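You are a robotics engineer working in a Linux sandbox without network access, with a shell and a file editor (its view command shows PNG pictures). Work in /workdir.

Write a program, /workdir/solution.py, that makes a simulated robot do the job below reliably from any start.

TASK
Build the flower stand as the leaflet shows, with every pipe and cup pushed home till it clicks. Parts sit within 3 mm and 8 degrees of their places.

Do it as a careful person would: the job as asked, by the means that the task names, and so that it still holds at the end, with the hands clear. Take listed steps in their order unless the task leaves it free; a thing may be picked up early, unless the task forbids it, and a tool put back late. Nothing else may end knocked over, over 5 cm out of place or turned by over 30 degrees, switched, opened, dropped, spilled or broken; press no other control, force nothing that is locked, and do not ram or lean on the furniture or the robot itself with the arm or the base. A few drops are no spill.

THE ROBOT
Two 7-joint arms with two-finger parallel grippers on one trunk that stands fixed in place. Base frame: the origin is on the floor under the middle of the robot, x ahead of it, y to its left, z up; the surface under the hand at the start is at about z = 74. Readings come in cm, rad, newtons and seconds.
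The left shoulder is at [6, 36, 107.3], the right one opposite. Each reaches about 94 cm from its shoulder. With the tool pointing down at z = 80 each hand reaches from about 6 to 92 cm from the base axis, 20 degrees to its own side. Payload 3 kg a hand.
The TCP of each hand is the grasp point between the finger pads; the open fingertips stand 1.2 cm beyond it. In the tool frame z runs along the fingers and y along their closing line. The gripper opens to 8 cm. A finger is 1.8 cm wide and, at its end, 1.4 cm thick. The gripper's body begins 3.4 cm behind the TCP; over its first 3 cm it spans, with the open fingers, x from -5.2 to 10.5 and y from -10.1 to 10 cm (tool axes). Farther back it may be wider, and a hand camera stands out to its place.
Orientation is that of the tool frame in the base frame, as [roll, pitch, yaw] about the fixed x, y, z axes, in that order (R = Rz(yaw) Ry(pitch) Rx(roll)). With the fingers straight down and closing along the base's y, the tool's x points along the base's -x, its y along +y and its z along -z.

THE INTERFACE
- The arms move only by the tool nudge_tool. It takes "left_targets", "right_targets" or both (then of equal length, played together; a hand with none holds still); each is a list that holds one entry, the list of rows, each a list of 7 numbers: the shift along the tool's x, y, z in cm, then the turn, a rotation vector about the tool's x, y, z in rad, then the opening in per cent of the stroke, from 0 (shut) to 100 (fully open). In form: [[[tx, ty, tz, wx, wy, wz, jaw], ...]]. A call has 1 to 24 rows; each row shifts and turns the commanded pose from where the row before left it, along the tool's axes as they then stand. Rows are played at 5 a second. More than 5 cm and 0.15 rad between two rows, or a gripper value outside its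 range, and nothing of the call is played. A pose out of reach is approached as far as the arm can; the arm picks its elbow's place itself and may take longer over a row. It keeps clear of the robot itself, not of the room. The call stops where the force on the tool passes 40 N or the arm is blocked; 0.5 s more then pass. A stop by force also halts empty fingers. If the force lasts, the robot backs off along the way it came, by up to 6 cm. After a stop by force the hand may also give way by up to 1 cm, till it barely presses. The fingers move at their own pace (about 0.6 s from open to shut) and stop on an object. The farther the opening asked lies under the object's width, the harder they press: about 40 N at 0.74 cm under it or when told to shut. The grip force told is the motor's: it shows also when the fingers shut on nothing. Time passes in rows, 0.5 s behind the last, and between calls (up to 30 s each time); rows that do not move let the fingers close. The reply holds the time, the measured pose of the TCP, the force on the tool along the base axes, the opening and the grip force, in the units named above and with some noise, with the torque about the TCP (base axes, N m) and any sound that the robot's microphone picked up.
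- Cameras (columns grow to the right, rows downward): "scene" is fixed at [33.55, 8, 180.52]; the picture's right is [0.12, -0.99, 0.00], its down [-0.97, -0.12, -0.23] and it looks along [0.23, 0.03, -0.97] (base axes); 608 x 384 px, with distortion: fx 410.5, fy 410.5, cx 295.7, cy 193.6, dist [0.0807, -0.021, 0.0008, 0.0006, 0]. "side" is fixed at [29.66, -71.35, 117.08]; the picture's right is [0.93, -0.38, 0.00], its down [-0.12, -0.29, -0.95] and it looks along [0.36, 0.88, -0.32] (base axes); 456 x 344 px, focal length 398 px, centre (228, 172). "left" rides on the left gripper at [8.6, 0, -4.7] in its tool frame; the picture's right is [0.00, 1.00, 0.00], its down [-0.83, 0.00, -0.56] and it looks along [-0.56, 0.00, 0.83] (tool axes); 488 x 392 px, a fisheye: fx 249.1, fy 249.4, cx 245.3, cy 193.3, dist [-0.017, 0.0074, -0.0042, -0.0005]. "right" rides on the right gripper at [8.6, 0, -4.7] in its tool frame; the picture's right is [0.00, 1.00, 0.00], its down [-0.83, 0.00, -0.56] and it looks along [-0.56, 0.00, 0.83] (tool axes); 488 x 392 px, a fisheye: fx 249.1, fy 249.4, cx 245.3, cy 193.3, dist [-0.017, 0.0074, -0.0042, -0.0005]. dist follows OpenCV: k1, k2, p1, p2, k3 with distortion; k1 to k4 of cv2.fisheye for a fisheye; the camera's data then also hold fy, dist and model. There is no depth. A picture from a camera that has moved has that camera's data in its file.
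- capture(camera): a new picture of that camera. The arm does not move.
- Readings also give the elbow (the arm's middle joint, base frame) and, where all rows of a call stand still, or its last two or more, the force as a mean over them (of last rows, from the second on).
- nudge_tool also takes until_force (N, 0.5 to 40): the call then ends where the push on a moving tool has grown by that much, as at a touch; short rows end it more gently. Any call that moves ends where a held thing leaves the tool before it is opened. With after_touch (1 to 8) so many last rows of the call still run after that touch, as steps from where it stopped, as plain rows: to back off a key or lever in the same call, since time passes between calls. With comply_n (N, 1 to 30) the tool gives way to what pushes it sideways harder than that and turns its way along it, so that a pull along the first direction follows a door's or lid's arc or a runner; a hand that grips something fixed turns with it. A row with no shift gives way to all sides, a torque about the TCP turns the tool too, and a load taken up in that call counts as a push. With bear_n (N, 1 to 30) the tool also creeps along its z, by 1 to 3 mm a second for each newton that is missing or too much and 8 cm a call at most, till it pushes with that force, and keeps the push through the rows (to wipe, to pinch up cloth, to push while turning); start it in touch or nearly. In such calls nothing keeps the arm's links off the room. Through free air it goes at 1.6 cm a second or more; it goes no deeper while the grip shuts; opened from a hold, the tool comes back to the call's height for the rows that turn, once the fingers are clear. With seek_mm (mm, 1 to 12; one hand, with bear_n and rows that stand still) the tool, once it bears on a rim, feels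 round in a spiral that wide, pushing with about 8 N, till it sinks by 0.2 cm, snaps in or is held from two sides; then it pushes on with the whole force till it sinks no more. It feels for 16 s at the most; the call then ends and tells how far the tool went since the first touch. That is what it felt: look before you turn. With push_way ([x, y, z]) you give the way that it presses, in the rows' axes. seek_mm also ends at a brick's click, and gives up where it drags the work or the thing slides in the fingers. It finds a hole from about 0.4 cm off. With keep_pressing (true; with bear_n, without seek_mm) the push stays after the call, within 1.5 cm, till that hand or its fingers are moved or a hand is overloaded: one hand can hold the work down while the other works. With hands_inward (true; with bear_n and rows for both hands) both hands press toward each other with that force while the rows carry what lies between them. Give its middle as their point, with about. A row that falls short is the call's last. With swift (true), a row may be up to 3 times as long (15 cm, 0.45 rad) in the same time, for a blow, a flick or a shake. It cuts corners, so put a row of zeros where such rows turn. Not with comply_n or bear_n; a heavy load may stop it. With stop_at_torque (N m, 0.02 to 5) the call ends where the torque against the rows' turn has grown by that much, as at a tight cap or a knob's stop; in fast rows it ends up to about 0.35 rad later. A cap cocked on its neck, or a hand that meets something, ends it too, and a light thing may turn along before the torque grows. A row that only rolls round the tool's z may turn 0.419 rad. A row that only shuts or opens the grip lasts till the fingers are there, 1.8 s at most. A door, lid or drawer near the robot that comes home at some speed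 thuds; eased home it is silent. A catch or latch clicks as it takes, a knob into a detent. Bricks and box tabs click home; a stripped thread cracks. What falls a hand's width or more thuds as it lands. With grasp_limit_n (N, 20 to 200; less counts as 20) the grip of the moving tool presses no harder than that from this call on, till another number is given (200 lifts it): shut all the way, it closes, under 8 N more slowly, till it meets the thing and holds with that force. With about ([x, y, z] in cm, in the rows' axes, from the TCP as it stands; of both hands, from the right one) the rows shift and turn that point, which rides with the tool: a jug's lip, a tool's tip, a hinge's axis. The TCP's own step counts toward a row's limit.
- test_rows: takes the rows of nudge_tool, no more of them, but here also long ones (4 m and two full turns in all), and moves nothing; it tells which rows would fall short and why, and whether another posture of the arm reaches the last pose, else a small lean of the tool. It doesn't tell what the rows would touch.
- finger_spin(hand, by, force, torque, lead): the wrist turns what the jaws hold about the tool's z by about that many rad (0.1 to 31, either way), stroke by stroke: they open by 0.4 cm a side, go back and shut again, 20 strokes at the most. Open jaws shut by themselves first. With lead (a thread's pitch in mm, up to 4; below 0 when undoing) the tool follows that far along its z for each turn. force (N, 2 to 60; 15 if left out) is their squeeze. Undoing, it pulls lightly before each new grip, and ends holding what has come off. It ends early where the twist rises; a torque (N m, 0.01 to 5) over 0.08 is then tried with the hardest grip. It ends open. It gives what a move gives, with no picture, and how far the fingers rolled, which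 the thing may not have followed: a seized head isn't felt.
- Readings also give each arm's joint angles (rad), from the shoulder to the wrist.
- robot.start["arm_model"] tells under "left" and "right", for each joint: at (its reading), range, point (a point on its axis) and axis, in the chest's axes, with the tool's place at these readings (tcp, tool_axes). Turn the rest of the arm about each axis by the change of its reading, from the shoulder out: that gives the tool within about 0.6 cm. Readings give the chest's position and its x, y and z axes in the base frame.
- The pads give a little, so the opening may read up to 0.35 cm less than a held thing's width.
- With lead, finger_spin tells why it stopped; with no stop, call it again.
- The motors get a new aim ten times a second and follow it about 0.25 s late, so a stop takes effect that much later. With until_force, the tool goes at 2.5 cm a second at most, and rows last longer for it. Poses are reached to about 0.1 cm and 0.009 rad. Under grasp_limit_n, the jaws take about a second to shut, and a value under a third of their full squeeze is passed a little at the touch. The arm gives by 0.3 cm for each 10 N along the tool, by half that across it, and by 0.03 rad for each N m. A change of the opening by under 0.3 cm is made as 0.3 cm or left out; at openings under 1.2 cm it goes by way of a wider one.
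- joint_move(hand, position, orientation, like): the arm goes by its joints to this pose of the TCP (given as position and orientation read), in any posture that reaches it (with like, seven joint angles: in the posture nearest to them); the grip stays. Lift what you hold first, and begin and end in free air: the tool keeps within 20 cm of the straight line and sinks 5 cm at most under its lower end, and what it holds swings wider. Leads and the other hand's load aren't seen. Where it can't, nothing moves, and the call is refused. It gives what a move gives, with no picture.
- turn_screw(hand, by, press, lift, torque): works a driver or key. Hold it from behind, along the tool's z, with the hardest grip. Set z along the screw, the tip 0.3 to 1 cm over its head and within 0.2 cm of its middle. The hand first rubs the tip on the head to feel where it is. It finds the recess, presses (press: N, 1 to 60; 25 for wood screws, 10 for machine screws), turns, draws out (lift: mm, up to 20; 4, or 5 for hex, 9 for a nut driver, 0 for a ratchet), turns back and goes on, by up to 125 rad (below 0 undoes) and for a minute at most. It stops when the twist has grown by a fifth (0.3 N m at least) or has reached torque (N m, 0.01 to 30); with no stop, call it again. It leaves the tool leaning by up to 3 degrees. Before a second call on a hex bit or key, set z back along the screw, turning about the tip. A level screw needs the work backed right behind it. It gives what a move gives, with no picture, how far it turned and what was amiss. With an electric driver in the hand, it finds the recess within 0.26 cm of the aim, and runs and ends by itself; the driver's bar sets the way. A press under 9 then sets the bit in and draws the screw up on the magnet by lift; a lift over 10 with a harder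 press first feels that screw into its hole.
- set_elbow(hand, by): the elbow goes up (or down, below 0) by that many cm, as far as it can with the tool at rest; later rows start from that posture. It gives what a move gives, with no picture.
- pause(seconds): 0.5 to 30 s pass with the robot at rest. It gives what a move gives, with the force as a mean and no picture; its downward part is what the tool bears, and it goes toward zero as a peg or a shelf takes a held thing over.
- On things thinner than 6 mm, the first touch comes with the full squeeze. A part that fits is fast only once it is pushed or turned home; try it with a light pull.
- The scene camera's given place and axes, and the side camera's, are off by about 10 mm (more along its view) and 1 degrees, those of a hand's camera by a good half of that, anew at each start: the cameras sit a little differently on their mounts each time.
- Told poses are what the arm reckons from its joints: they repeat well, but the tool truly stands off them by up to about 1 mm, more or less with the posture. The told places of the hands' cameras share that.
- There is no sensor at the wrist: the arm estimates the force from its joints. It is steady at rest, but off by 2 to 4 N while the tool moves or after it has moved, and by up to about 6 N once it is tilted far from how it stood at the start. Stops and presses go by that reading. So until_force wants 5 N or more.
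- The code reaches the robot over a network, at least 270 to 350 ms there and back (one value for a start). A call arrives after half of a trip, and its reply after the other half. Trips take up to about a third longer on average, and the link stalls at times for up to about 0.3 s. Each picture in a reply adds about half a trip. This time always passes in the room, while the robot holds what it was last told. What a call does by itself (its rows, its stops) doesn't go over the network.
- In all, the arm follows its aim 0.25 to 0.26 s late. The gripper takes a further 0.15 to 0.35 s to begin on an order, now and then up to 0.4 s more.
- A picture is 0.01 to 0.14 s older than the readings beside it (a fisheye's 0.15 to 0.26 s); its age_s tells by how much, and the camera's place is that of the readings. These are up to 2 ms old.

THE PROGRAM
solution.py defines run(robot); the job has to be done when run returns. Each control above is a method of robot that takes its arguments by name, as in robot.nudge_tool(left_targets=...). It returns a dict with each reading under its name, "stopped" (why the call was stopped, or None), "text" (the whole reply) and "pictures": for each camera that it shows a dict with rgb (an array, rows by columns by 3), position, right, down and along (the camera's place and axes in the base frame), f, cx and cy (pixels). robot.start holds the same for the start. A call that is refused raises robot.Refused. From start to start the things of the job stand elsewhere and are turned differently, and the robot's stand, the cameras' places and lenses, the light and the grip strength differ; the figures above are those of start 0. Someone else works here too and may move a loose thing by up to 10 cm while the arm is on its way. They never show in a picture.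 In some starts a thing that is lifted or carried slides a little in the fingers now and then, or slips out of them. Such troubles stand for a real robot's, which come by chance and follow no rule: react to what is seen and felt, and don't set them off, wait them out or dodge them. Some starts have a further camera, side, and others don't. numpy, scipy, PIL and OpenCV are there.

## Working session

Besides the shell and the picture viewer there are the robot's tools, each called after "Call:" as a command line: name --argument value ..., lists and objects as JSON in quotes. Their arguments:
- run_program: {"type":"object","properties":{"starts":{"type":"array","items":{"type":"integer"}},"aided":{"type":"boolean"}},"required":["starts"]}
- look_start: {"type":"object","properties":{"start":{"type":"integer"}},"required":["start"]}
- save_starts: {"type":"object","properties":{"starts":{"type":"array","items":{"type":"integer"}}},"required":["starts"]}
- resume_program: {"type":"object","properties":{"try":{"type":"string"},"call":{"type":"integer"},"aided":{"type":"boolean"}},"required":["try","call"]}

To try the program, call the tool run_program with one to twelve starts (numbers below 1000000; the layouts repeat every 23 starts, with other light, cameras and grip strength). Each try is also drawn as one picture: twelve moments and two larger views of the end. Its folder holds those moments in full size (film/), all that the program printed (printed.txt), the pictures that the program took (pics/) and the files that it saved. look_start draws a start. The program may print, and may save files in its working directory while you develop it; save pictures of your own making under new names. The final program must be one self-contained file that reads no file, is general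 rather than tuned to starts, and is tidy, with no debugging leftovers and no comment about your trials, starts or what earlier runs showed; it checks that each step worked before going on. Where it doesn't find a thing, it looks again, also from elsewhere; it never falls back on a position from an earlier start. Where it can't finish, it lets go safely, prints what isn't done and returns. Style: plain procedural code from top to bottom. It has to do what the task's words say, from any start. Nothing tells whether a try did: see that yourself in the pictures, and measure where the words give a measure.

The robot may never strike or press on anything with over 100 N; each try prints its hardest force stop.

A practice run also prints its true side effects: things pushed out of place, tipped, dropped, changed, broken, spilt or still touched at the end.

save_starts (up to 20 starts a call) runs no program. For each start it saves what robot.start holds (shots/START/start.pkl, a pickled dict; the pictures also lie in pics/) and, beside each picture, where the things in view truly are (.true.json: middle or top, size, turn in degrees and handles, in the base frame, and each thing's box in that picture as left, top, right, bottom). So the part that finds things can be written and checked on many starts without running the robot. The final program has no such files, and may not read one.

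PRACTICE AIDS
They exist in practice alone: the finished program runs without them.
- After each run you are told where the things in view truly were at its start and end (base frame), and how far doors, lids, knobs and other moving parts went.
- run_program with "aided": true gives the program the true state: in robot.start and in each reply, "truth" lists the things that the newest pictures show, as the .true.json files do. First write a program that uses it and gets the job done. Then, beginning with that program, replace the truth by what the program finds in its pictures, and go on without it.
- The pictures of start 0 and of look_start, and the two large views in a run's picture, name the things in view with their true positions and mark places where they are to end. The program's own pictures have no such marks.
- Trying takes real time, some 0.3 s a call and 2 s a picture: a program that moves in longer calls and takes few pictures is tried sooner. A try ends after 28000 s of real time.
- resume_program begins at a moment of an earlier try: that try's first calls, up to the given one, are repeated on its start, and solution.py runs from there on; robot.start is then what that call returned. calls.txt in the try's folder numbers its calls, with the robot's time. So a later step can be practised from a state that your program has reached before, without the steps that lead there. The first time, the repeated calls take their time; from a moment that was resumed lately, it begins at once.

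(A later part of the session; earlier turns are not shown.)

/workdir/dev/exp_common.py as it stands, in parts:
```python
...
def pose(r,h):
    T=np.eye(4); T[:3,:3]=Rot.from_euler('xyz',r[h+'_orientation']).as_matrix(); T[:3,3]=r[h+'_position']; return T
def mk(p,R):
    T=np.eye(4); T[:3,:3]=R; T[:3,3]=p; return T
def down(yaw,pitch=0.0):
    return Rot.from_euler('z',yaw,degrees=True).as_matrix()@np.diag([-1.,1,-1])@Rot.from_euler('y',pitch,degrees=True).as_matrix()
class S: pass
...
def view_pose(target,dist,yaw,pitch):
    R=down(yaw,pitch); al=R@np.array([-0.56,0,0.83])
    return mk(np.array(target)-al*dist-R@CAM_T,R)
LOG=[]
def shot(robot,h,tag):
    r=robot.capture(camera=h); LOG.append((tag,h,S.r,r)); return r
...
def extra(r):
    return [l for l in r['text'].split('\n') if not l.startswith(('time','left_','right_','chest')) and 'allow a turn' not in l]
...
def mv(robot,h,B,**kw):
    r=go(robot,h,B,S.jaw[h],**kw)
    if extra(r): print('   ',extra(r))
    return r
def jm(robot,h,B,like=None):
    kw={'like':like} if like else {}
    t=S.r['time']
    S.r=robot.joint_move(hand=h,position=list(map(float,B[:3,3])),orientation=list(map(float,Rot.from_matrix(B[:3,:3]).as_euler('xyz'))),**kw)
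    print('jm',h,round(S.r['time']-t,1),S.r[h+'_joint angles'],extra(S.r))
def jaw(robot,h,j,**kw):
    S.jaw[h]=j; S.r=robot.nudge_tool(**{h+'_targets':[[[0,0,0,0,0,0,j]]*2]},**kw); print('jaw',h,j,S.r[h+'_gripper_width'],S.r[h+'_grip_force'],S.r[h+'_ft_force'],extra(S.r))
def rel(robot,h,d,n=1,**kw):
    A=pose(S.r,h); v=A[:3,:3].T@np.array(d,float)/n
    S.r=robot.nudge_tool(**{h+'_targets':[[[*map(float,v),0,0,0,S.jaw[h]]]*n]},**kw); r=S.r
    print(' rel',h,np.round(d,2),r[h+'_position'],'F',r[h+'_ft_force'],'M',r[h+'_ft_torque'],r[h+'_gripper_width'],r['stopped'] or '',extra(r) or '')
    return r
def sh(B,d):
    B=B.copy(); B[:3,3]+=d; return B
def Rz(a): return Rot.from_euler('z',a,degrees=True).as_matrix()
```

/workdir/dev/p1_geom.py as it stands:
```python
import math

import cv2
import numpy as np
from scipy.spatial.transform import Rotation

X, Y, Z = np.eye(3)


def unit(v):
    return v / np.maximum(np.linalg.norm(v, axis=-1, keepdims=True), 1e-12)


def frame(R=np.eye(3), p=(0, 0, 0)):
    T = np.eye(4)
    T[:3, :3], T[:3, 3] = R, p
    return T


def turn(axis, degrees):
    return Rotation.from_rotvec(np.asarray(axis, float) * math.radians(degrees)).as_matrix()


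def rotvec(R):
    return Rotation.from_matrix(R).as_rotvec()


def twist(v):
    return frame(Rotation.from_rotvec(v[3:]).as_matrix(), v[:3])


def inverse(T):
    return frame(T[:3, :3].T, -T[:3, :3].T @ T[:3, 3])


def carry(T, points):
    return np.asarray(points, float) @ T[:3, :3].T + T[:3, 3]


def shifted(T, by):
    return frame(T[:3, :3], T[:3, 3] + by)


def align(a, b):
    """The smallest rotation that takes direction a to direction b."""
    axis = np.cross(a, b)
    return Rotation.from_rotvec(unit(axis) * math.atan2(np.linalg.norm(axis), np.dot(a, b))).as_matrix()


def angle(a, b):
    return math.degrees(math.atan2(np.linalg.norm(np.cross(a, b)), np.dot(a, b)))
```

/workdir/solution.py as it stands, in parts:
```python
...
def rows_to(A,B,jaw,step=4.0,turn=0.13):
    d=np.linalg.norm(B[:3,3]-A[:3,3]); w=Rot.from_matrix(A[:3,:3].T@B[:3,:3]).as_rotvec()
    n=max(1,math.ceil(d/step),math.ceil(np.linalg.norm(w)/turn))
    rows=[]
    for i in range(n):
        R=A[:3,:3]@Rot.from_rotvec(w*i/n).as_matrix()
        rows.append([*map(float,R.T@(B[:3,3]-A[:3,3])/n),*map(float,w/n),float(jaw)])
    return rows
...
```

View /workdir/tmp/m.png

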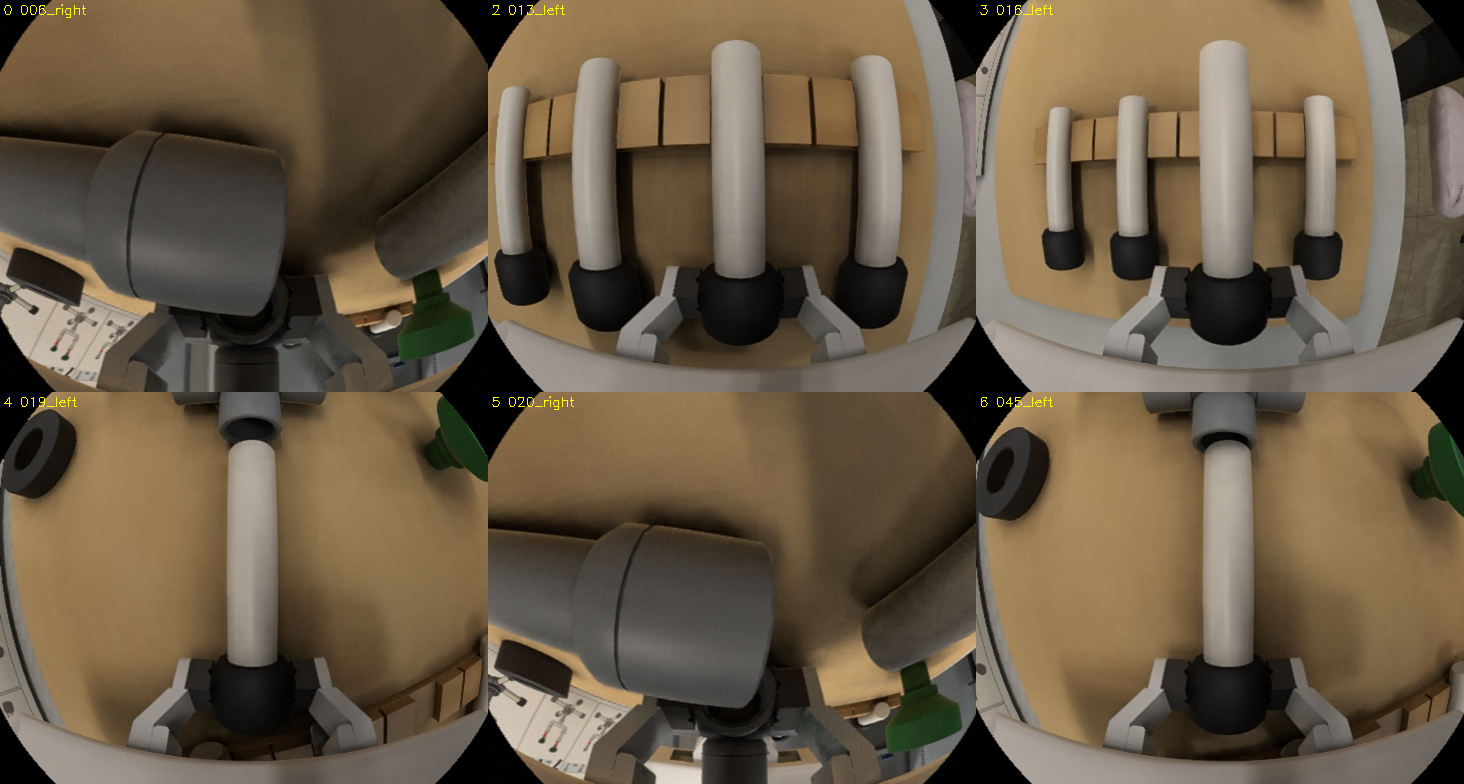

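```bash
cd /workdir; cat > dev/p3_arm.py <<'E'


# ---------------------------------------------------------------- arm kinematics

ARMS = {}


def read_arms(start):
    chest = frame(np.array(start["chest axes"]).T, start["chest position"])
    for hand, model in start["arm_model"].items():
        axes = unit(np.array(model["axis"]) @ chest[:3, :3].T)
        tool = Rotation.from_matrix(chest[:3, :3] @ np.array(model["tool_axes"]).T).as_matrix()
        ARMS[hand] = dict(at=np.array(model["at"]), range=np.array(model["range"]), axes=axes,
                          cross=np.array([np.cross(np.eye(3), a) for a in axes]),
                          points=carry(chest, model["point"]), tool=frame(tool, carry(chest, model["tcp"])))


def forward(hand, q):
    """For rows of joint angles: the tool's poses, a point on each joint's axis, and the axes."""
    arm = ARMS[hand]
    R, t = np.tile(np.eye(3), (len(q), 1, 1)), np.zeros((len(q), 3))
    points, axes = [], []
    for i, K in enumerate(arm["cross"]):
        points.append(R @ arm["points"][i] + t)
        axes.append(R @ arm["axes"][i])
        d = (q[:, i] - arm["at"][i])[:, None, None]
        R = R @ (np.eye(3) + np.sin(d) * K + (1 - np.cos(d)) * (K @ K))
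        t = points[-1] - R @ arm["points"][i]
    T = np.tile(np.eye(4), (len(q), 1, 1))
    T[:, :3, :3], T[:, :3, 3] = R, t
    return T @ arm["tool"], np.stack(points, 1), np.stack(axes, 1)


def joint_room(hand, q):
    low, high = ARMS[hand]["range"].T
    return np.minimum(q - low, high - q).min(-1)


def solve_joints(hand, goals, seed=None):
    """Joint angles for many tool poses, and which of the poses they reach. With a seed the posture stays near it."""
    arm = ARMS[hand]
    low, high = arm["range"].T
    if seed is None:
        q = np.tile([0, 0.6, 0, 1.5, 0, 0.9, 0], (len(goals), 1)).astype(float)
        out = goals[:, :3, 3] - 15 * goals[:, :3, 2] - arm["points"][0]
        q[:, 0] = np.arctan2(out[:, 1], out[:, 0]) * arm["axes"][0, 2]
        T, _, axes = forward(hand, q)
        rest = Rotation.from_matrix(T[:, :3, :3].transpose(0, 2, 1) @ goals[:, :3, :3]).as_quat()
        q[:, 6] = 2 * np.arctan2(rest[:, 2], rest[:, 3]) * np.sign((axes[:, 6] * T[:, :3, 2]).sum(1))
    else:
        q = np.array(np.broadcast_to(seed, (len(goals), 7)), float)
    rounds = 30 if seed is None else 12
    for n in range(rounds + 1):
        if seed is None and n < 15:
            middle = (low[6] + high[6]) / 2
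            q[:, 6] = (q[:, 6] - middle + math.pi) % (2 * math.pi) - math.pi + middle
        T, points, axes = forward(hand, q)
        miss = np.hstack([goals[:, :3, 3] - T[:, :3, 3],
                          20 * Rotation.from_matrix(goals[:, :3, :3] @ T[:, :3, :3].transpose(0, 2, 1), ).as_rotvec()])
        if n == rounds:
            return q, (np.linalg.norm(miss, axis=1) < 0.1) & (joint_room(hand, q) > 0.03)
        J = np.concatenate([np.cross(axes, T[:, None, :3, 3] - points), 20 * axes], 2).transpose(0, 2, 1)
        wish = np.maximum(low + 0.45 - q, 0) - np.maximum(q - high + 0.45, 0)
        if seed is None:
            wish -= q * [0, 0, 0.25, 0, 0.1, 0, 0]
        wish *= 0.6 * (n < rounds - 4)
        miss -= (J @ wish[:, :, None])[:, :, 0]
        step = wish + (J.transpose(0, 2, 1) @ np.linalg.solve(J @ J.transpose(0, 2, 1) + 0.5 * np.eye(6), miss[:, :, None]))[:, :, 0]
        q += step / np.maximum(1, np.abs(step).max(1, keepdims=True) / 0.4)
        q[:, :6] = np.clip(q[:, :6], low[:6], high[:6])
        q[:, 3] = np.maximum(q[:, 3], 0.52)
E
cat > dev/t_ik.py <<'E'
import pickle,time
for f in ('p1_geom','p3_arm','base0'): exec(open(f'/workdir/dev/{f}.py').read())
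np.set_printoptions(suppress=True,linewidth=200,precision=2)
read_arms(pickle.load(open('/workdir/shots/0/start.pkl','rb')))
print(forward('right',np.array([[0.101,0.894,0.656,1.56,-0.447,0.59,-0.473],[0.555,0.763,0.173,1.567,-1.105,0.871,-1.192]]))[0][:,:3,3])
for h,p in (('right',[65.7,13.4,86]),('right',[62,5,86]),('left',[65.7,13.4,86]),('left',[65.7,13.4,104]),('left',[94,30.4,76.2]),('left',[92,30.4,76.2])):
  for pitch in (0,-45,45):
    G=np.array([mk(p,down(y,pitch)) for y in range(0,360,15)])
    q,ok=solve_joints(h,G); print(h,p,'%3d'%pitch,''.join(str(min(9,int(r*10))) if o else '.' for r,o in zip(joint_room(h,q),ok)))
G=np.array([mk([60,0,80],down(y,30)) for y in np.linspace(0,360,2000)]); t=time.time(); solve_joints('left',G); print(time.time()-t)
E
python3 dev/t_ik.py
```

```text
[[65.   10.67 86.99]
 [66.83  4.72 86.47]]
right [65.7, 13.4, 86]   0 777777777777776420.13677
right [65.7, 13.4, 86] -45 5533478764...........233
right [65.7, 13.4, 86]  45 .........6788533346764..
right [62, 5, 86]   0 999999999999986320124699
right [62, 5, 86] -45 53123699986.........1223
right [62, 5, 86]  45 ......57899953123599986.
left [65.7, 13.4, 86]   0 999964211236899999999999
left [65.7, 13.4, 86] -45 2443210.02..568999995200
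left [65.7, 13.4, 86]  45 5689999952002499999875..
left [65.7, 13.4, 104]   0 9999641..136899999999999
left [65.7, 13.4, 104] -45 643210.......69999999854
left [65.7, 13.4, 104]  45 .69999875444789999997...
left [94, 30.4, 76.2]   0 ........................
left [94, 30.4, 76.2] -45 22....................22
left [94, 30.4, 76.2]  45 ..........0222..........
left [92, 30.4, 76.2]   0 ........................
left [92, 30.4, 76.2] -45 3332.................333
left [92, 30.4, 76.2]  45 .........3233332........
0.3558375835418701
```

```bash
cd /workdir; cat dev/p1_geom.py dev/p3_arm.py dev/exp_common.py > dev/exp2_common.py; cat >> dev/exp2_common.py <<'E'
def jq(robot,h,B):
    q,ok=solve_joints(h,B[None]); print('ik',ok,q.round(2)); jm(robot,h,B,[float(a) for a in q[0]])
def T_(r,*names):
    out=[t for t in r['truth'] if any(n in t['name'] for n in names) and not (t['name']=='stand leg' and abs(t['centre'][1]-36.6)<.05 and t['centre'][2]<77)]
    print('TRUE',[(t['name'][:9],t['centre'],t['yaw'],t['tilt']) for t in out],S.r['time']); return out
def ramp(robot,h,d,n,lim=33):
    for i in range(n):
        A=pose(S.r,h); v=A[:3,:3].T@np.array(d,float)
        S.r=r=robot.nudge_tool(**{h+'_targets':[[[*map(float,v),0,0,0,S.jaw[h]]]]}); u=np.array(d)/np.linalg.norm(d)
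        print('(%.2f %.0f)'%(np.dot(r[h+'_position'],u),-np.dot(r[h+'_ft_force'],u)),extra(r) or '',end=' ')
        if np.linalg.norm(r[h+'_ft_force'])>lim or r['stopped'] or 'click' in r['text']: break
    print(r[h+'_ft_force'])
def which(robot):
    x=robot.start['left_position'][0]; print(x)
    return x
E
cat dev/exp2_common.py > solution.py; cat >> solution.py <<'E'
def legs(robot):
    hub=np.array([65.7,13.4,76.6]); u=Rz(75)@[1,0,0]
    G=mk(hub-2.8*u+[0,0,.4],down(75,-20))
    jm(robot,'right',sh(G,[0,0,10])); jaw(robot,'right',55); mv(robot,'right',G); jaw(robot,'right',0)
    L=mk([60.2,38.2,76.95],down(90,30))
    jm(robot,'left',sh(L,[0,0,10])); jaw(robot,'left',50); mv(robot,'left',L); jaw(robot,'left',0)
    mv(robot,'left',sh(L,[0,0,6])); T_(shot(robot,'left','leg'),'leg')
    S.r=robot.pause(seconds=8); T_(shot(robot,'left','leg'),'leg')
    I=mk(hub+u*(3.6+7.5)+[0,0,.35],down(75,30))
    mv(robot,'left',sh(I,u*1+[0,0,5])); T_(shot(robot,'left','leg'),'leg'); mv(robot,'left',sh(I,u*.6)); T_(shot(robot,'left','pre'),'leg','hub')
    rel(robot,'left',-u*.5)
    ramp(robot,'left',-u*.25,20); T_(shot(robot,'left','in'),'leg','hub')
    jaw(robot,'left',50); rel(robot,'left',[0,0,8],3); T_(shot(robot,'left','in'),'leg','hub')
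def upright(robot):
    hub=np.array([65.7,13.4,76.6]); az=151; a=Rz(az)@[1,0,0]; c=np.array([67.7,4.2,76.1])
    jm(robot,'left',mk([45,45,104],down(0)))
    G=mk(c-a*0.5+[0,0,.45],down(az,40))
    jm(robot,'right',sh(G,[0,0,10])); jaw(robot,'right',40); mv(robot,'right',G); jaw(robot,'right',0); T_(shot(robot,'right','up'),'upright','hub')
    mv(robot,'right',sh(G,[0,0,14])); T_(shot(robot,'right','up'),'upright')
    P=mk(c,Rz(az)@Rot.from_euler('y',87,degrees=True).as_matrix()); rel_=np.linalg.inv(P)@G
    I=mk([65.7,13.4,80.5+4.65],Rz(75))@rel_
    jq(robot,'right',sh(I,[0,0,6])); mv(robot,'right',sh(I,[0,0,.6])); U,H=T_(shot(robot,'right','pre'),'upright','hub')[::-1]
    jq(robot,'left',view_pose([65.7,13.4,81],21,-30,-25)); shot(robot,'left','pre')
    rel(robot,'right',[H['centre'][0]-U['centre'][0],H['centre'][1]-U['centre'][1],0]); shot(robot,'left','pre'); shot(robot,'right','pre')
    ramp(robot,'right',[0,0,-.2],22)
    T_(shot(robot,'left','in'),'upright','hub'); shot(robot,'right','in')
    rel(robot,'right',[0,0,1],3); rel(robot,'right',[0,0,2],3); T_(shot(robot,'left','in'),'upright','hub')
def cup(robot):
    jm(robot,'right',mk([45,-45,104],down(0)))
    G=mk([55,18.6,79.8],down(0))
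    jq(robot,'left',sh(G,[0,0,10])); mv(robot,'left',G); jaw(robot,'left',0); mv(robot,'left',sh(G,[0,0,8])); T_(shot(robot,'left','cup'),'wide','hub')
    for off in (0.0,0.1,0.2,0.3,0.4):
        H=[t for t in S.r['truth'] if 'hub' in t['name']][0]['centre']
        I=mk([H[0],H[1]+off,80.5+4.9],down(0))
        mv(robot,'left',sh(I,[0,0,1.5])); mv(robot,'left',sh(I,[0,0,.4])); T_(shot(robot,'left','pre'),'wide','hub')
        print('off',off); rel(robot,'left',[0,0,-3],15,until_force=5); T_(shot(robot,'left','pre'),'wide','hub')
        rel(robot,'left',[0,0,3],3)
def fork(robot):
    G=mk([81.9,-17.9,79.4],down(12))
    jm(robot,'left',mk([45,45,104],down(0)))
    G=mk([81.9,-17.9,79.4],down(12,-8))
    jq(robot,'right',sh(G,[-3,0,10])); mv(robot,'right',G); jaw(robot,'right',0); T_(shot(robot,'right','fork'),'fork')
    mv(robot,'right',sh(G,[-3,0,12])); T_(shot(robot,'right','fork'),'fork')
    jq(robot,'right',mk([60,-10,100],down(0))); 
    jq(robot,'left',view_pose([60,-10,99],19,-90,-56)); T_(shot(robot,'left','fork'),'fork')
    for y in (30,90,-60): mv(robot,'right',mk([60,-10,100],down(y))); T_(shot(robot,'left','fork'),'fork')
def run(robot):
    S.r=robot.start; read_arms(robot.start); x=which(robot)
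    try:
        {48.47:legs,54.06:upright}.get(x,cup if robot.start['pictures']['scene']['position'][0]==XX else fork)(robot)
    finally:
        pickle.dump(LOG,open('log.pkl','wb'))
E
```

```text
(no output)
```

Call:
save_starts --starts '[46,69,92,115]'

```text
shots/46: start.pkl, pics/000_scene.true.json, pics/000_right.true.json, pics/000_left.true.json, pics/000_side.true.json
shots/69: start.pkl, pics/000_scene.true.json, pics/000_right.true.json, pics/000_left.true.json, pics/000_side.true.json
shots/92: start.pkl, pics/000_scene.true.json, pics/000_right.true.json, pics/000_left.true.json, pics/000_side.true.json
shots/115: start.pkl, pics/000_scene.true.json, pics/000_right.true.json, pics/000_left.true.json, pics/000_side.true.json
```

```bash
cd /workdir; python3 -c "
import pickle
for s in (46,69,92,115):
    d=pickle.load(open(f'/workdir/shots/{s}/start.pkl','rb')); print(s,d['left_position'][0],d['pictures']['scene']['position'][0])
"; X=$(python3 -c "
import pickle;print(pickle.load(open('/workdir/shots/46/start.pkl','rb'))['pictures']['scene']['position'][0])"); sed -i "s/==XX/==$X/" solution.py
```

```text
46 49.51 33.07
69 51.8 23.48
92 45.75 38.22
115 47.65 34.19
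```

Call:
run_program --starts '[0,23,46,69]' --aided true

```text
start 0: the program ran to its end; ended at 53 s after 41 calls; force stops 0; side effects: stand hub is still touched; picture: runs/008_start0/film.png
truly, at the start (base frame, cm): five-way pipe hub middle [65.7, 13.4, 77.7], turned -105.0 degrees; iron ring weight middle [79.3, 11.6, 75.9], turned -102.0 degrees; stand leg middle [54.0, 36.6, 76.6], turned 0.0 degrees; stand leg middle [60.2, 36.6, 76.6], turned 0.0 degrees; stand leg middle [66.4, 36.6, 76.6], turned 0.0 degrees; stand leg middle [72.6, 36.6, 76.6], turned 0.0 degrees; grey upright pipe middle [67.7, 4.2, 76.1], turned 49.0 degrees; pipe fork middle [81.8, -17.9, 78.9], turned -168.0 degrees; long thick riser middle [57.4, 5.4, 76.1], turned -22.0 degrees; short thin riser middle [50.1, -4.0, 75.9], turned -127.0 degrees; wide flower cup middle [55.0, 18.6, 77.5], turned 46.0 degrees; narrow flower cup middle [67.6, -4.0, 76.4], turned 174.0 degrees; notched wooden rest middle [63.3, 33.2, 75.6], turned -90.0 degrees; drilled wooden block middle [66.0, -17.0, 75.7], turned -90.0 degrees; pipe work board middle [66.0, 10.0, 74.4], turned -90.0 degrees
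truly, at the end (base frame, cm): five-way pipe hub middle [65.7, 13.4, 77.7], turned -105.0 degrees; iron ring weight middle [79.3, 11.6, 75.9], turned -102.0 degrees; stand leg middle [54.0, 36.6, 76.6], turned 0.0 degrees; stand leg middle [67.6, 20.9, 76.6], turned -14.0 degrees; stand leg middle [66.4, 36.6, 76.6], turned 0.0 degrees; stand leg middle [72.6, 36.6, 76.6], turned 0.0 degrees; grey upright pipe middle [67.7, 4.2, 76.1], turned 49.0 degrees; pipe fork middle [81.8, -18.0, 78.9], turned -168.0 degrees; long thick riser middle [57.4, 5.4, 76.1], turned -22.0 degrees; short thin riser middle [50.1, -4.0, 75.9], turned -127.0 degrees; wide flower cup middle [55.0, 18.6, 77.5], turned 46.0 degrees; narrow flower cup middle [67.6, -4.0, 76.4], turned 174.0 degrees; pipe work board middle [66.0, 10.0, 74.4], turned -90.0 degrees; notched wooden rest middle [63.3, 33.2, 75.6], turned -90.0 degrees; drilled wooden block middle [66.0, -17.0, 75.7], turned -90.0 degrees; flower stand leaflet middle [95.5, 13.7, 87.3], turned -93.0 degrees
48.47
jm right 2.2 [0.101, 0.895, 0.66, 1.555, -0.454, 0.6, -0.469] []
jaw right 55 4.39 0.1 [-1.6, -0.6, 0.3] []
jaw right 0 2.66 40.0 [0.2, -0.3, 0.7] []
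jm left 2.1 [0.012, 0.368, -0.178, 2.145, 0.778, 0.897, 0.836] []
jaw left 50 4.01 0.0 [0.3, 1.3, -1.8] []
jaw left 0 1.87 39.9 [1.3, 1.1, -1.9] []
TRUE [('stand leg', [60.1, 36.6, 82.5], 0.0, 90)] 15.2
TRUE [('stand leg', [60.1, 36.6, 82.5], 0.0, 90)] 24.4
TRUE [('stand leg', [68.4, 23.5, 81.5], -16.0, 90)] 26.4
TRUE [('five-way ', [65.7, 13.4, 77.7], -105.0, 0), ('stand leg', [68.3, 23.2, 76.6], -16.0, 90)] 28.0
 rel left [-0.13 -0.48 -0.  ] [68.67, 24.26, 76.97] F [0.0, 0.9, -1.9] M [-0.17, 0.08, 0.04] 1.87  
(-40.99 2)  (-40.73 2)  (-40.42 2)  (-40.23 3)  (-39.97 2)  (-39.66 1)  (-39.45 3)  (-39.37 5)  (-39.26 8)  (-39.17 10)  (-39.07 12)  (-38.97 15)  (-38.77 17) ['heard: snap'] (-38.73 19)  (-38.63 22)  (-38.55 25)  (-38.43 27)  (-38.38 30)  (-38.28 33)  (-38.19 34)  [12.3, 31.5, -2.6]
TRUE [('five-way ', [65.7, 12.2, 77.8], -104.0, 1), ('stand leg', [67.6, 19.8, 76.8], -21.0, 89)] 49.4
jaw left 50 3.98 0.1 [0.2, 1.2, -1.1] []
 rel left [0 0 8] [67.35, 19.34, 84.98] F [0.7, 1.1, -1.9] M [-0.28, 0.05, -0.25] 3.98  
TRUE [('five-way ', [65.7, 13.4, 77.7], -105.0, 0), ('stand leg', [67.6, 20.9, 76.6], -14.0, 90)] 52.8

start 23: the program crashed; ended at 18 s after 12 calls; force stops 0; side effects: stand upright is still touched; picture: runs/008_start23/film.png
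truly, at the start (base frame, cm): five-way pipe hub middle [65.7, 13.4, 77.7], turned -105.0 degrees; iron ring weight middle [79.3, 11.6, 75.9], turned -102.0 degrees; stand leg middle [54.0, 36.6, 76.6], turned 0.0 degrees; stand leg middle [60.2, 36.6, 76.6], turned 0.0 degrees; stand leg middle [66.4, 36.6, 76.6], turned 0.0 degrees; stand leg middle [72.6, 36.6, 76.6], turned 0.0 degrees; grey upright pipe middle [67.7, 4.2, 76.1], turned 49.0 degrees; pipe fork middle [81.8, -18.0, 78.9], turned -168.0 degrees; long thick riser middle [57.4, 5.4, 76.1], turned -22.0 degrees; short thin riser middle [50.1, -4.0, 75.9], turned -127.0 degrees; wide flower cup middle [55.0, 18.6, 77.5], turned 46.0 degrees; narrow flower cup middle [67.6, -4.1, 76.4], turned 174.0 degrees; drilled wooden block middle [66.0, -17.0, 75.7], turned -90.0 degrees; notched wooden rest middle [63.3, 33.2, 75.6], turned -90.0 degrees; pipe work board middle [66.0, 10.0, 74.4], turned -90.0 degrees
truly, at the end (base frame, cm): five-way pipe hub middle [65.2, 13.5, 77.7], turned -106.0 degrees; iron ring weight middle [79.3, 11.6, 75.9], turned -102.0 degrees; stand leg middle [54.0, 36.6, 76.6], turned 0.0 degrees; stand leg middle [60.2, 36.6, 76.6], turned 0.0 degrees; stand leg middle [66.4, 36.6, 76.6], turned 0.0 degrees; stand leg middle [72.6, 36.6, 76.6], turned 0.0 degrees; grey upright pipe middle [65.7, 13.4, 85.8], turned -94.0 degrees; pipe fork middle [81.8, -18.0, 78.9], turned -168.0 degrees; long thick riser middle [57.4, 5.4, 76.1], turned -22.0 degrees; short thin riser middle [50.1, -4.0, 75.9], turned -127.0 degrees; wide flower cup middle [55.0, 18.6, 77.5], turned 46.0 degrees; narrow flower cup middle [67.6, -4.1, 76.4], turned 174.0 degrees; pipe work board middle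 [66.0, 10.0, 74.4], turned -90.0 degrees; notched wooden rest middle [63.3, 33.2, 75.6], turned -90.0 degrees; flower stand leaflet middle [95.5, 13.7, 87.3], turned -93.0 degrees; drilled wooden block middle [66.0, -17.0, 75.7], turned -90.0 degrees
54.06
jm left 1.5 [-0.304, -0.415, 0.072, 2.583, 0.038, 0.97, -0.258] []
jm right 3.2 [0.543, 0.775, 0.162, 1.548, -1.108, 0.852, -1.213] []
jaw right 40 3.16 0.1 [0.4, -0.4, 0.1] []
jaw right 0 1.89 32.9 [1.1, 1.0, 0.4] []
TRUE [('five-way ', [65.2, 13.5, 77.7], -106.0, 0), ('grey upri', [67.7, 4.2, 76.1], 45.0, 87)] 9.9
TRUE [('grey upri', [67.6, 4.2, 90.2], 45.0, 87)] 12.1
ik [ True] [[ 0.17  0.81  0.63  1.68  0.7   0.2  -1.48]]
jm right 4.0 [0.169, 0.81, 0.621, 1.67, 0.698, 0.208, -1.47] []
TRUE [('five-way ', [65.2, 13.5, 77.7], -106.0, 0), ('grey upri', [65.7, 13.4, 85.8], -94.0, 0)] 17.3
ik [ True] [[ 0.17  0.2   0.21  2.46  0.39  0.07 -0.54]]
Traceback (most recent call last):
  File "solution.py", line 245, in run
    {48.47:legs,54.06:upright}.get(x,cup if robot.start['pictures']['scene']['position'][0]==33.07 else fork)(robot)
    ~~~~~~~~~~~~~~~~~~~~~~~~~~~~~~~~~~~~~~~~~~~~~~~~~~~~~~~~~~~~~~~~~~~~~~~~~~~~~~~~~~~~~~~~~~~~~~~~~~~~~~~~~^^^^^^^
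  File "solution.py", line 218, in upright
    jq(robot,'left',view_pose([65.7,13.4,81],21,-30,-25)); shot(robot,'left','pre')
    ~~^^^^^^^^^^^^^^^^^^^^^^^^^^^^^^^^^^^^^^^^^^^^^^^^^^^
  File "solution.py", line 182, in jq
    q,ok=solve_joints(h,B[None]); print('ik',ok,q.round(2)); jm(robot,h,B,[float(a) for a in q[0]])
                                                             ~~^^^^^^^^^^^^^^^^^^^^^^^^^^^^^^^^^^^^
  File "solution.py", line 169, in jm
    S.r=robot.joint_move(hand=h,position=list(map(float,B[:3,3])),orientation=list(map(float,Rot.from_matrix(B[:3,:3]).as_euler('xyz'))),**kw)
        ~~~~~~~~~~~~~~~~^^^^^^^^^^^^^^^^^^^^^^^^^^^^^^^^^^^^^^^^^^^^^^^^^^^^^^^^^^^^^^^^^^^^^^^^^^^^^^^^^^^^^^^^^^^^^^^^^^^^^^^^^^^^^^^^^^^^^^
Refused: it found no way there; nothing moved

start 46: the program ran to its end; ended at 50 s after 36 calls; force stops 0; side effects: stand wide is still touched; picture: runs/008_start46/film.png
truly, at the start (base frame, cm): five-way pipe hub middle [65.7, 13.4, 77.7], turned -105.0 degrees; iron ring weight middle [79.3, 11.6, 75.9], turned -102.0 degrees; stand leg middle [54.0, 36.6, 76.6], turned 0.0 degrees; stand leg middle [60.2, 36.6, 76.6], turned 0.0 degrees; stand leg middle [66.4, 36.6, 76.6], turned 0.0 degrees; stand leg middle [72.6, 36.6, 76.6], turned 0.0 degrees; grey upright pipe middle [67.7, 4.2, 76.1], turned 49.0 degrees; pipe fork middle [81.8, -17.9, 78.9], turned -168.0 degrees; long thick riser middle [57.4, 5.4, 76.1], turned -22.0 degrees; short thin riser middle [50.1, -4.0, 75.9], turned -127.0 degrees; wide flower cup middle [55.0, 18.6, 77.5], turned 46.0 degrees; narrow flower cup middle [67.6, -4.0, 76.4], turned 174.0 degrees; drilled wooden block middle [66.0, -17.0, 75.7], turned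 -90.0 degrees; notched wooden rest middle [63.3, 33.2, 75.6], turned -90.0 degrees; pipe work board middle [66.0, 10.0, 74.4], turned -90.0 degrees
truly, at the end (base frame, cm): five-way pipe hub middle [65.6, 13.8, 77.7], turned -106.0 degrees; iron ring weight middle [79.3, 11.6, 75.9], turned -102.0 degrees; stand leg middle [54.0, 36.6, 76.6], turned 0.0 degrees; stand leg middle [60.2, 36.6, 76.6], turned 0.0 degrees; stand leg middle [66.4, 36.6, 76.6], turned 0.0 degrees; stand leg middle [72.6, 36.6, 76.6], turned 0.0 degrees; grey upright pipe middle [67.7, 4.2, 76.1], turned 49.0 degrees; pipe fork middle [81.8, -17.9, 78.9], turned -168.0 degrees; long thick riser middle [57.4, 5.4, 76.1], turned -22.0 degrees; short thin riser middle [50.1, -4.0, 75.9], turned -127.0 degrees; wide flower cup middle [65.6, 14.1, 86.1], turned 46.0 degrees; narrow flower cup middle [67.6, -4.0, 76.4], turned 174.0 degrees; pipe work board middle [66.0, 10.0, 74.4], turned -90.0 degrees; notched wooden rest middle [63.3, 33.2, 75.6], turned -90.0 degrees; flower stand leaflet middle [95.5, 13.7, 87.3], turned -93.0 degrees; drilled wooden block middle [66.0, -17.0, 75.7], turned -90.0 degrees
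ot ["stopped in row 13 (left hand): the force on the tool changed by as much as was asked; the commanded pose now lies on the row's line, as far along as the tool got"]
TRUE [('five-way ', [65.7, 13.5, 77.7], -106.0, 0), ('wide flow', [65.7, 13.5, 81.4], 46.0, 1)] 25.7
 rel left [0 0 3] [65.72, 13.58, 86.63] F [-0.2, -1.2, 0.0] M [0.17, 0.03, -0.1] 4.84  
TRUE [('five-way ', [65.7, 13.5, 77.7], -106.0, 0), ('wide flow', [65.7, 13.7, 83.5], 46.0, 1)] 30.1
off 0.2
 rel left [ 0  0 -3] [65.7, 13.69, 83.68] F [0.3, -0.6, 1.1] M [0.16, 0.11, 0.1] 4.84 stopped in row 13 (left hand): the force on the tool changed by as much as was asked; the commanded pose now lies on the row's line, as far along as the tool got ["stopped in row 13 (left hand): the force on the tool changed by as much as was asked; the commanded pose now lies on the row's line, as far along as the tool got"]
TRUE [('five-way ', [65.7, 13.6, 77.7], -105.0, 0), ('wide flow', [65.7, 13.6, 81.4], 46.0, 1)] 34.0
 rel left [0 0 3] [65.74, 13.76, 86.65] F [-0.8, -0.1, 0.1] M [0.12, 0.0, -0.06] 4.84  
TRUE [('five-way ', [65.7, 13.6, 77.7], -106.0, 0), ('wide flow', [65.6, 13.9, 83.6], 46.0, 1)] 38.4
off 0.3
 rel left [ 0  0 -3] [65.67, 13.89, 85.32] F [-0.6, -1.5, 0.6] M [0.18, -0.06, -0.04] 4.84 stopped in row 5 (left hand): the force on the tool changed by as much as was asked; the commanded pose now lies on the row's line, as far along as the tool got ["stopped in row 5 (left hand): the force on the tool changed by as much as was asked; the commanded pose now lies on the row's line, as far along as the tool got"]
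TRUE [('five-way ', [65.6, 13.8, 77.7], -106.0, 0), ('wide flow', [65.6, 13.8, 83.0], 46.0, 1)] 40.8
 rel left [0 0 3] [65.6, 13.93, 88.35] F [-1.2, -1.1, 0.4] M [0.18, -0.06, -0.07] 4.84  
TRUE [('five-way ', [65.6, 13.8, 77.7], -106.0, 0), ('wide flow', [65.5, 14.1, 83.5], 46.0, 1)] 45.1
off 0.4
 rel left [ 0  0 -3] [65.61, 14.16, 85.46] F [-0.7, -0.4, 1.4] M [0.08, 0.07, -0.06] 4.84 stopped in row 4 (left hand): the force on the tool changed by as much as was asked; the commanded pose now lies on the row's line, as far along as the tool got ["stopped in row 4 (left hand): the force on the tool changed by as much as was asked; the commanded pose now lies on the row's line, as far along as the tool got"]
TRUE [('five-way ', [65.6, 13.8, 77.7], -106.0, 0), ('wide flow', [65.6, 14.1, 83.1], 46.0, 1)] 47.4
 rel left [0 0 3] [65.59, 14.14, 88.44] F [0.7, -0.7, 0.4] M [0.14, 0.06, -0.16] 4.84

start 69: the program ran to its end; ended at 26 s after 16 calls; force stops 0; side effects: stand fork is still touched; picture: runs/008_start69/film.png
truly, at the start (base frame, cm): five-way pipe hub middle [65.7, 13.4, 77.7], turned -105.0 degrees; iron ring weight middle [79.3, 11.6, 75.9], turned -102.0 degrees; stand leg middle [54.0, 36.6, 76.6], turned 0.0 degrees; stand leg middle [60.2, 36.6, 76.6], turned 0.0 degrees; stand leg middle [66.4, 36.6, 76.6], turned 0.0 degrees; stand leg middle [72.6, 36.6, 76.6], turned 0.0 degrees; grey upright pipe middle [67.7, 4.2, 76.1], turned 49.0 degrees; pipe fork middle [81.8, -17.9, 78.9], turned -168.0 degrees; long thick riser middle [57.4, 5.4, 76.1], turned -22.0 degrees; short thin riser middle [50.1, -4.0, 75.9], turned -127.0 degrees; wide flower cup middle [55.0, 18.6, 77.5], turned 46.0 degrees; narrow flower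 cup middle [67.6, -4.0, 76.4], turned 174.0 degrees; notched wooden rest middle [63.3, 33.2, 75.6], turned -90.0 degrees; drilled wooden block middle [66.0, -17.0, 75.7], turned -90.0 degrees; pipe work board middle [66.0, 10.0, 74.4], turned -90.0 degrees
truly, at the end (base frame, cm): five-way pipe hub middle [65.7, 13.4, 77.7], turned -105.0 degrees; iron ring weight middle [79.3, 11.6, 75.9], turned -102.0 degrees; stand leg middle [54.0, 36.6, 76.6], turned 0.0 degrees; stand leg middle [60.2, 36.6, 76.6], turned 0.0 degrees; stand leg middle [66.4, 36.6, 76.6], turned 0.0 degrees; stand leg middle [72.6, 36.6, 76.6], turned 0.0 degrees; grey upright pipe middle [67.7, 4.2, 76.1], turned 49.0 degrees; pipe fork middle [59.9, -9.8, 99.2], turned 116.0 degrees; long thick riser middle [57.4, 5.4, 76.1], turned -22.0 degrees; short thin riser middle [50.1, -4.0, 75.9], turned -127.0 degrees; wide flower cup middle [55.0, 18.6, 77.5], turned 46.0 degrees; narrow flower cup middle [67.6, -4.0, 76.4], turned 174.0 degrees; drilled wooden block middle [66.0, -17.0, 75.7], turned -90.0 degrees; pipe work board middle [66.0, 10.0, 74.4], turned -90.0 degrees; flower stand leaflet middle [95.5, 13.7, 87.3], turned -93.0 degrees; notched wooden rest middle [63.3, 33.2, 75.6], turned -90.0 degrees
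51.8
jm left 1.2 [-0.185, -0.417, -0.042, 2.587, -0.017, 0.97, -0.211] []
ik [ True] [[ 0.25  0.75 -0.    1.45 -0.    0.8   0.04]]
jm right 2.3 [0.257, 0.757, -0.016, 1.442, 0.01, 0.808, 0.033] []
jaw right 0 2.55 38.3 [0.3, 1.6, 0.3] []
TRUE [('pipe fork', [81.8, -18.0, 78.9], -168.0, 0)] 6.7
TRUE [('pipe fork', [78.7, -17.9, 90.8], -172.0, 0)] 8.9
ik [ True] [[ 0.45  0.22 -0.    1.97 -0.    0.95  0.45]]
jm right 2.3 [0.442, 0.222, 0.007, 1.97, -0.002, 0.948, 0.447] []
ik [ True] [[ 0.27  0.24  0.17  2.02  1.26  0.88 -2.01]]
jm left 3.4 [0.208, 0.244, 0.232, 2.016, 1.241, 0.864, -2.011] []
TRUE [('pipe fork', [59.8, -10.0, 99.4], 176.0, 8)] 14.6
TRUE [('pipe fork', [59.8, -10.1, 99.3], -155.0, 9)] 16.9
TRUE [('pipe fork', [60.1, -10.2, 99.5], -94.0, 9)] 19.9
TRUE [('pipe fork', [59.9, -9.8, 99.2], 116.0, 9)] 25.3
```

```bash
cd /workdir; for d in $(ls -d runs/* | tail -4); do echo $d; stat -c '%y' $d/solution.py $d/printed.txt | cut -c12-19; done; head -c 1200 runs/007_start23/printed.txt; echo; head -c 1200 runs/007_start46/printed.txt
```

```text
runs/008_start0
08:31:34
08:35:06
runs/008_start23
08:31:35
08:32:24
runs/008_start46
08:31:36
08:34:05
runs/008_start69
08:31:37
08:32:44
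head: cannot open 'runs/007_start23/printed.txt' for reading: No such file or directory
head: cannot open 'runs/007_start46/printed.txt' for reading: No such file or directory
```

```bash
cd /workdir
cat dev/exp2_common.py > solution.py; cat >> solution.py <<'E'
def run(robot):
    S.r=robot.start; read_arms(robot.start)
    LOG.append(('start','left',{k:v for k,v in S.r.items() if k!='pictures'},{'pictures':{'left':S.r['pictures']['left']}}))
    LOG.append(('start','right',{k:v for k,v in S.r.items() if k!='pictures'},{'pictures':{'right':S.r['pictures']['right']}}))
    B=[t for t in S.r['truth'] if 'drilled' in t['name']][0]['centre']; cx,cy=B[0],B[1]+27
    def station(h,y):
        sy=36 if h=='left' else -36
        G=[]
        for back in np.arange(0,30,2.):
            yaw=0.7*np.degrees(np.arctan2(y-sy,cx-6))
            G.append(view_pose([cx+2,y,75],33+back*.2,yaw,14-back))
        q,ok=solve_joints(h,np.array(G)); return G[int(np.argmax(ok&(q[:,3]>.8)))]
    for yr,yl in ((-42,-2),(-24,15),(-6,32)):
        R={h:(pose(S.r,h),station(h,cy+y)) for h,y in (('left',yl),('right',yr))}
        n=max(len(rows_to(*R[h],100,4.5)) for h in R); rows={}
        for h,(A,B) in R.items():
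            w=Rot.from_matrix(A[:3,:3].T@B[:3,:3]).as_rotvec()
            rows[h+'_targets']=[[[*map(float,(A[:3,:3]@Rot.from_rotvec(w*i/n).as_matrix()).T@(B[:3,3]-A[:3,3])/n),*map(float,w/n),100] for i in range(n)]]
        S.r=robot.nudge_tool(**rows)
        if extra(S.r): print(extra(S.r))
        shot(robot,'left','survey'); shot(robot,'right','survey')
    pickle.dump(LOG,open('log.pkl','wb'))
    if robot.start['left_position'][0]==48.47:
        def attempt(h,B):
            try: jm(robot,h,B); print(S.r['stopped'])
            except robot.Refused as e: print('refused',B[:3,3],e)
        attempt('left',mk([60,42,100],down(0)))
        attempt('right',mk([60,-38,73.5],down(0)))
        attempt('right',mk([76,-30,80],down(0)))
        attempt('right',mk([76,-6,80],down(0)))
        attempt('right',mk([60,-30,100],down(0)))
        attempt('left',mk([55,18.6,78],down(0)))
E
(for i in $(seq 1 40); do sleep 10; uptime; ps -eo pcpu,rss,args --sort=-pcpu | head -3 | tail -2 | cut -c1-90; done > tmp/load.txt 2>&1 &)
```

```text
(no output)
```

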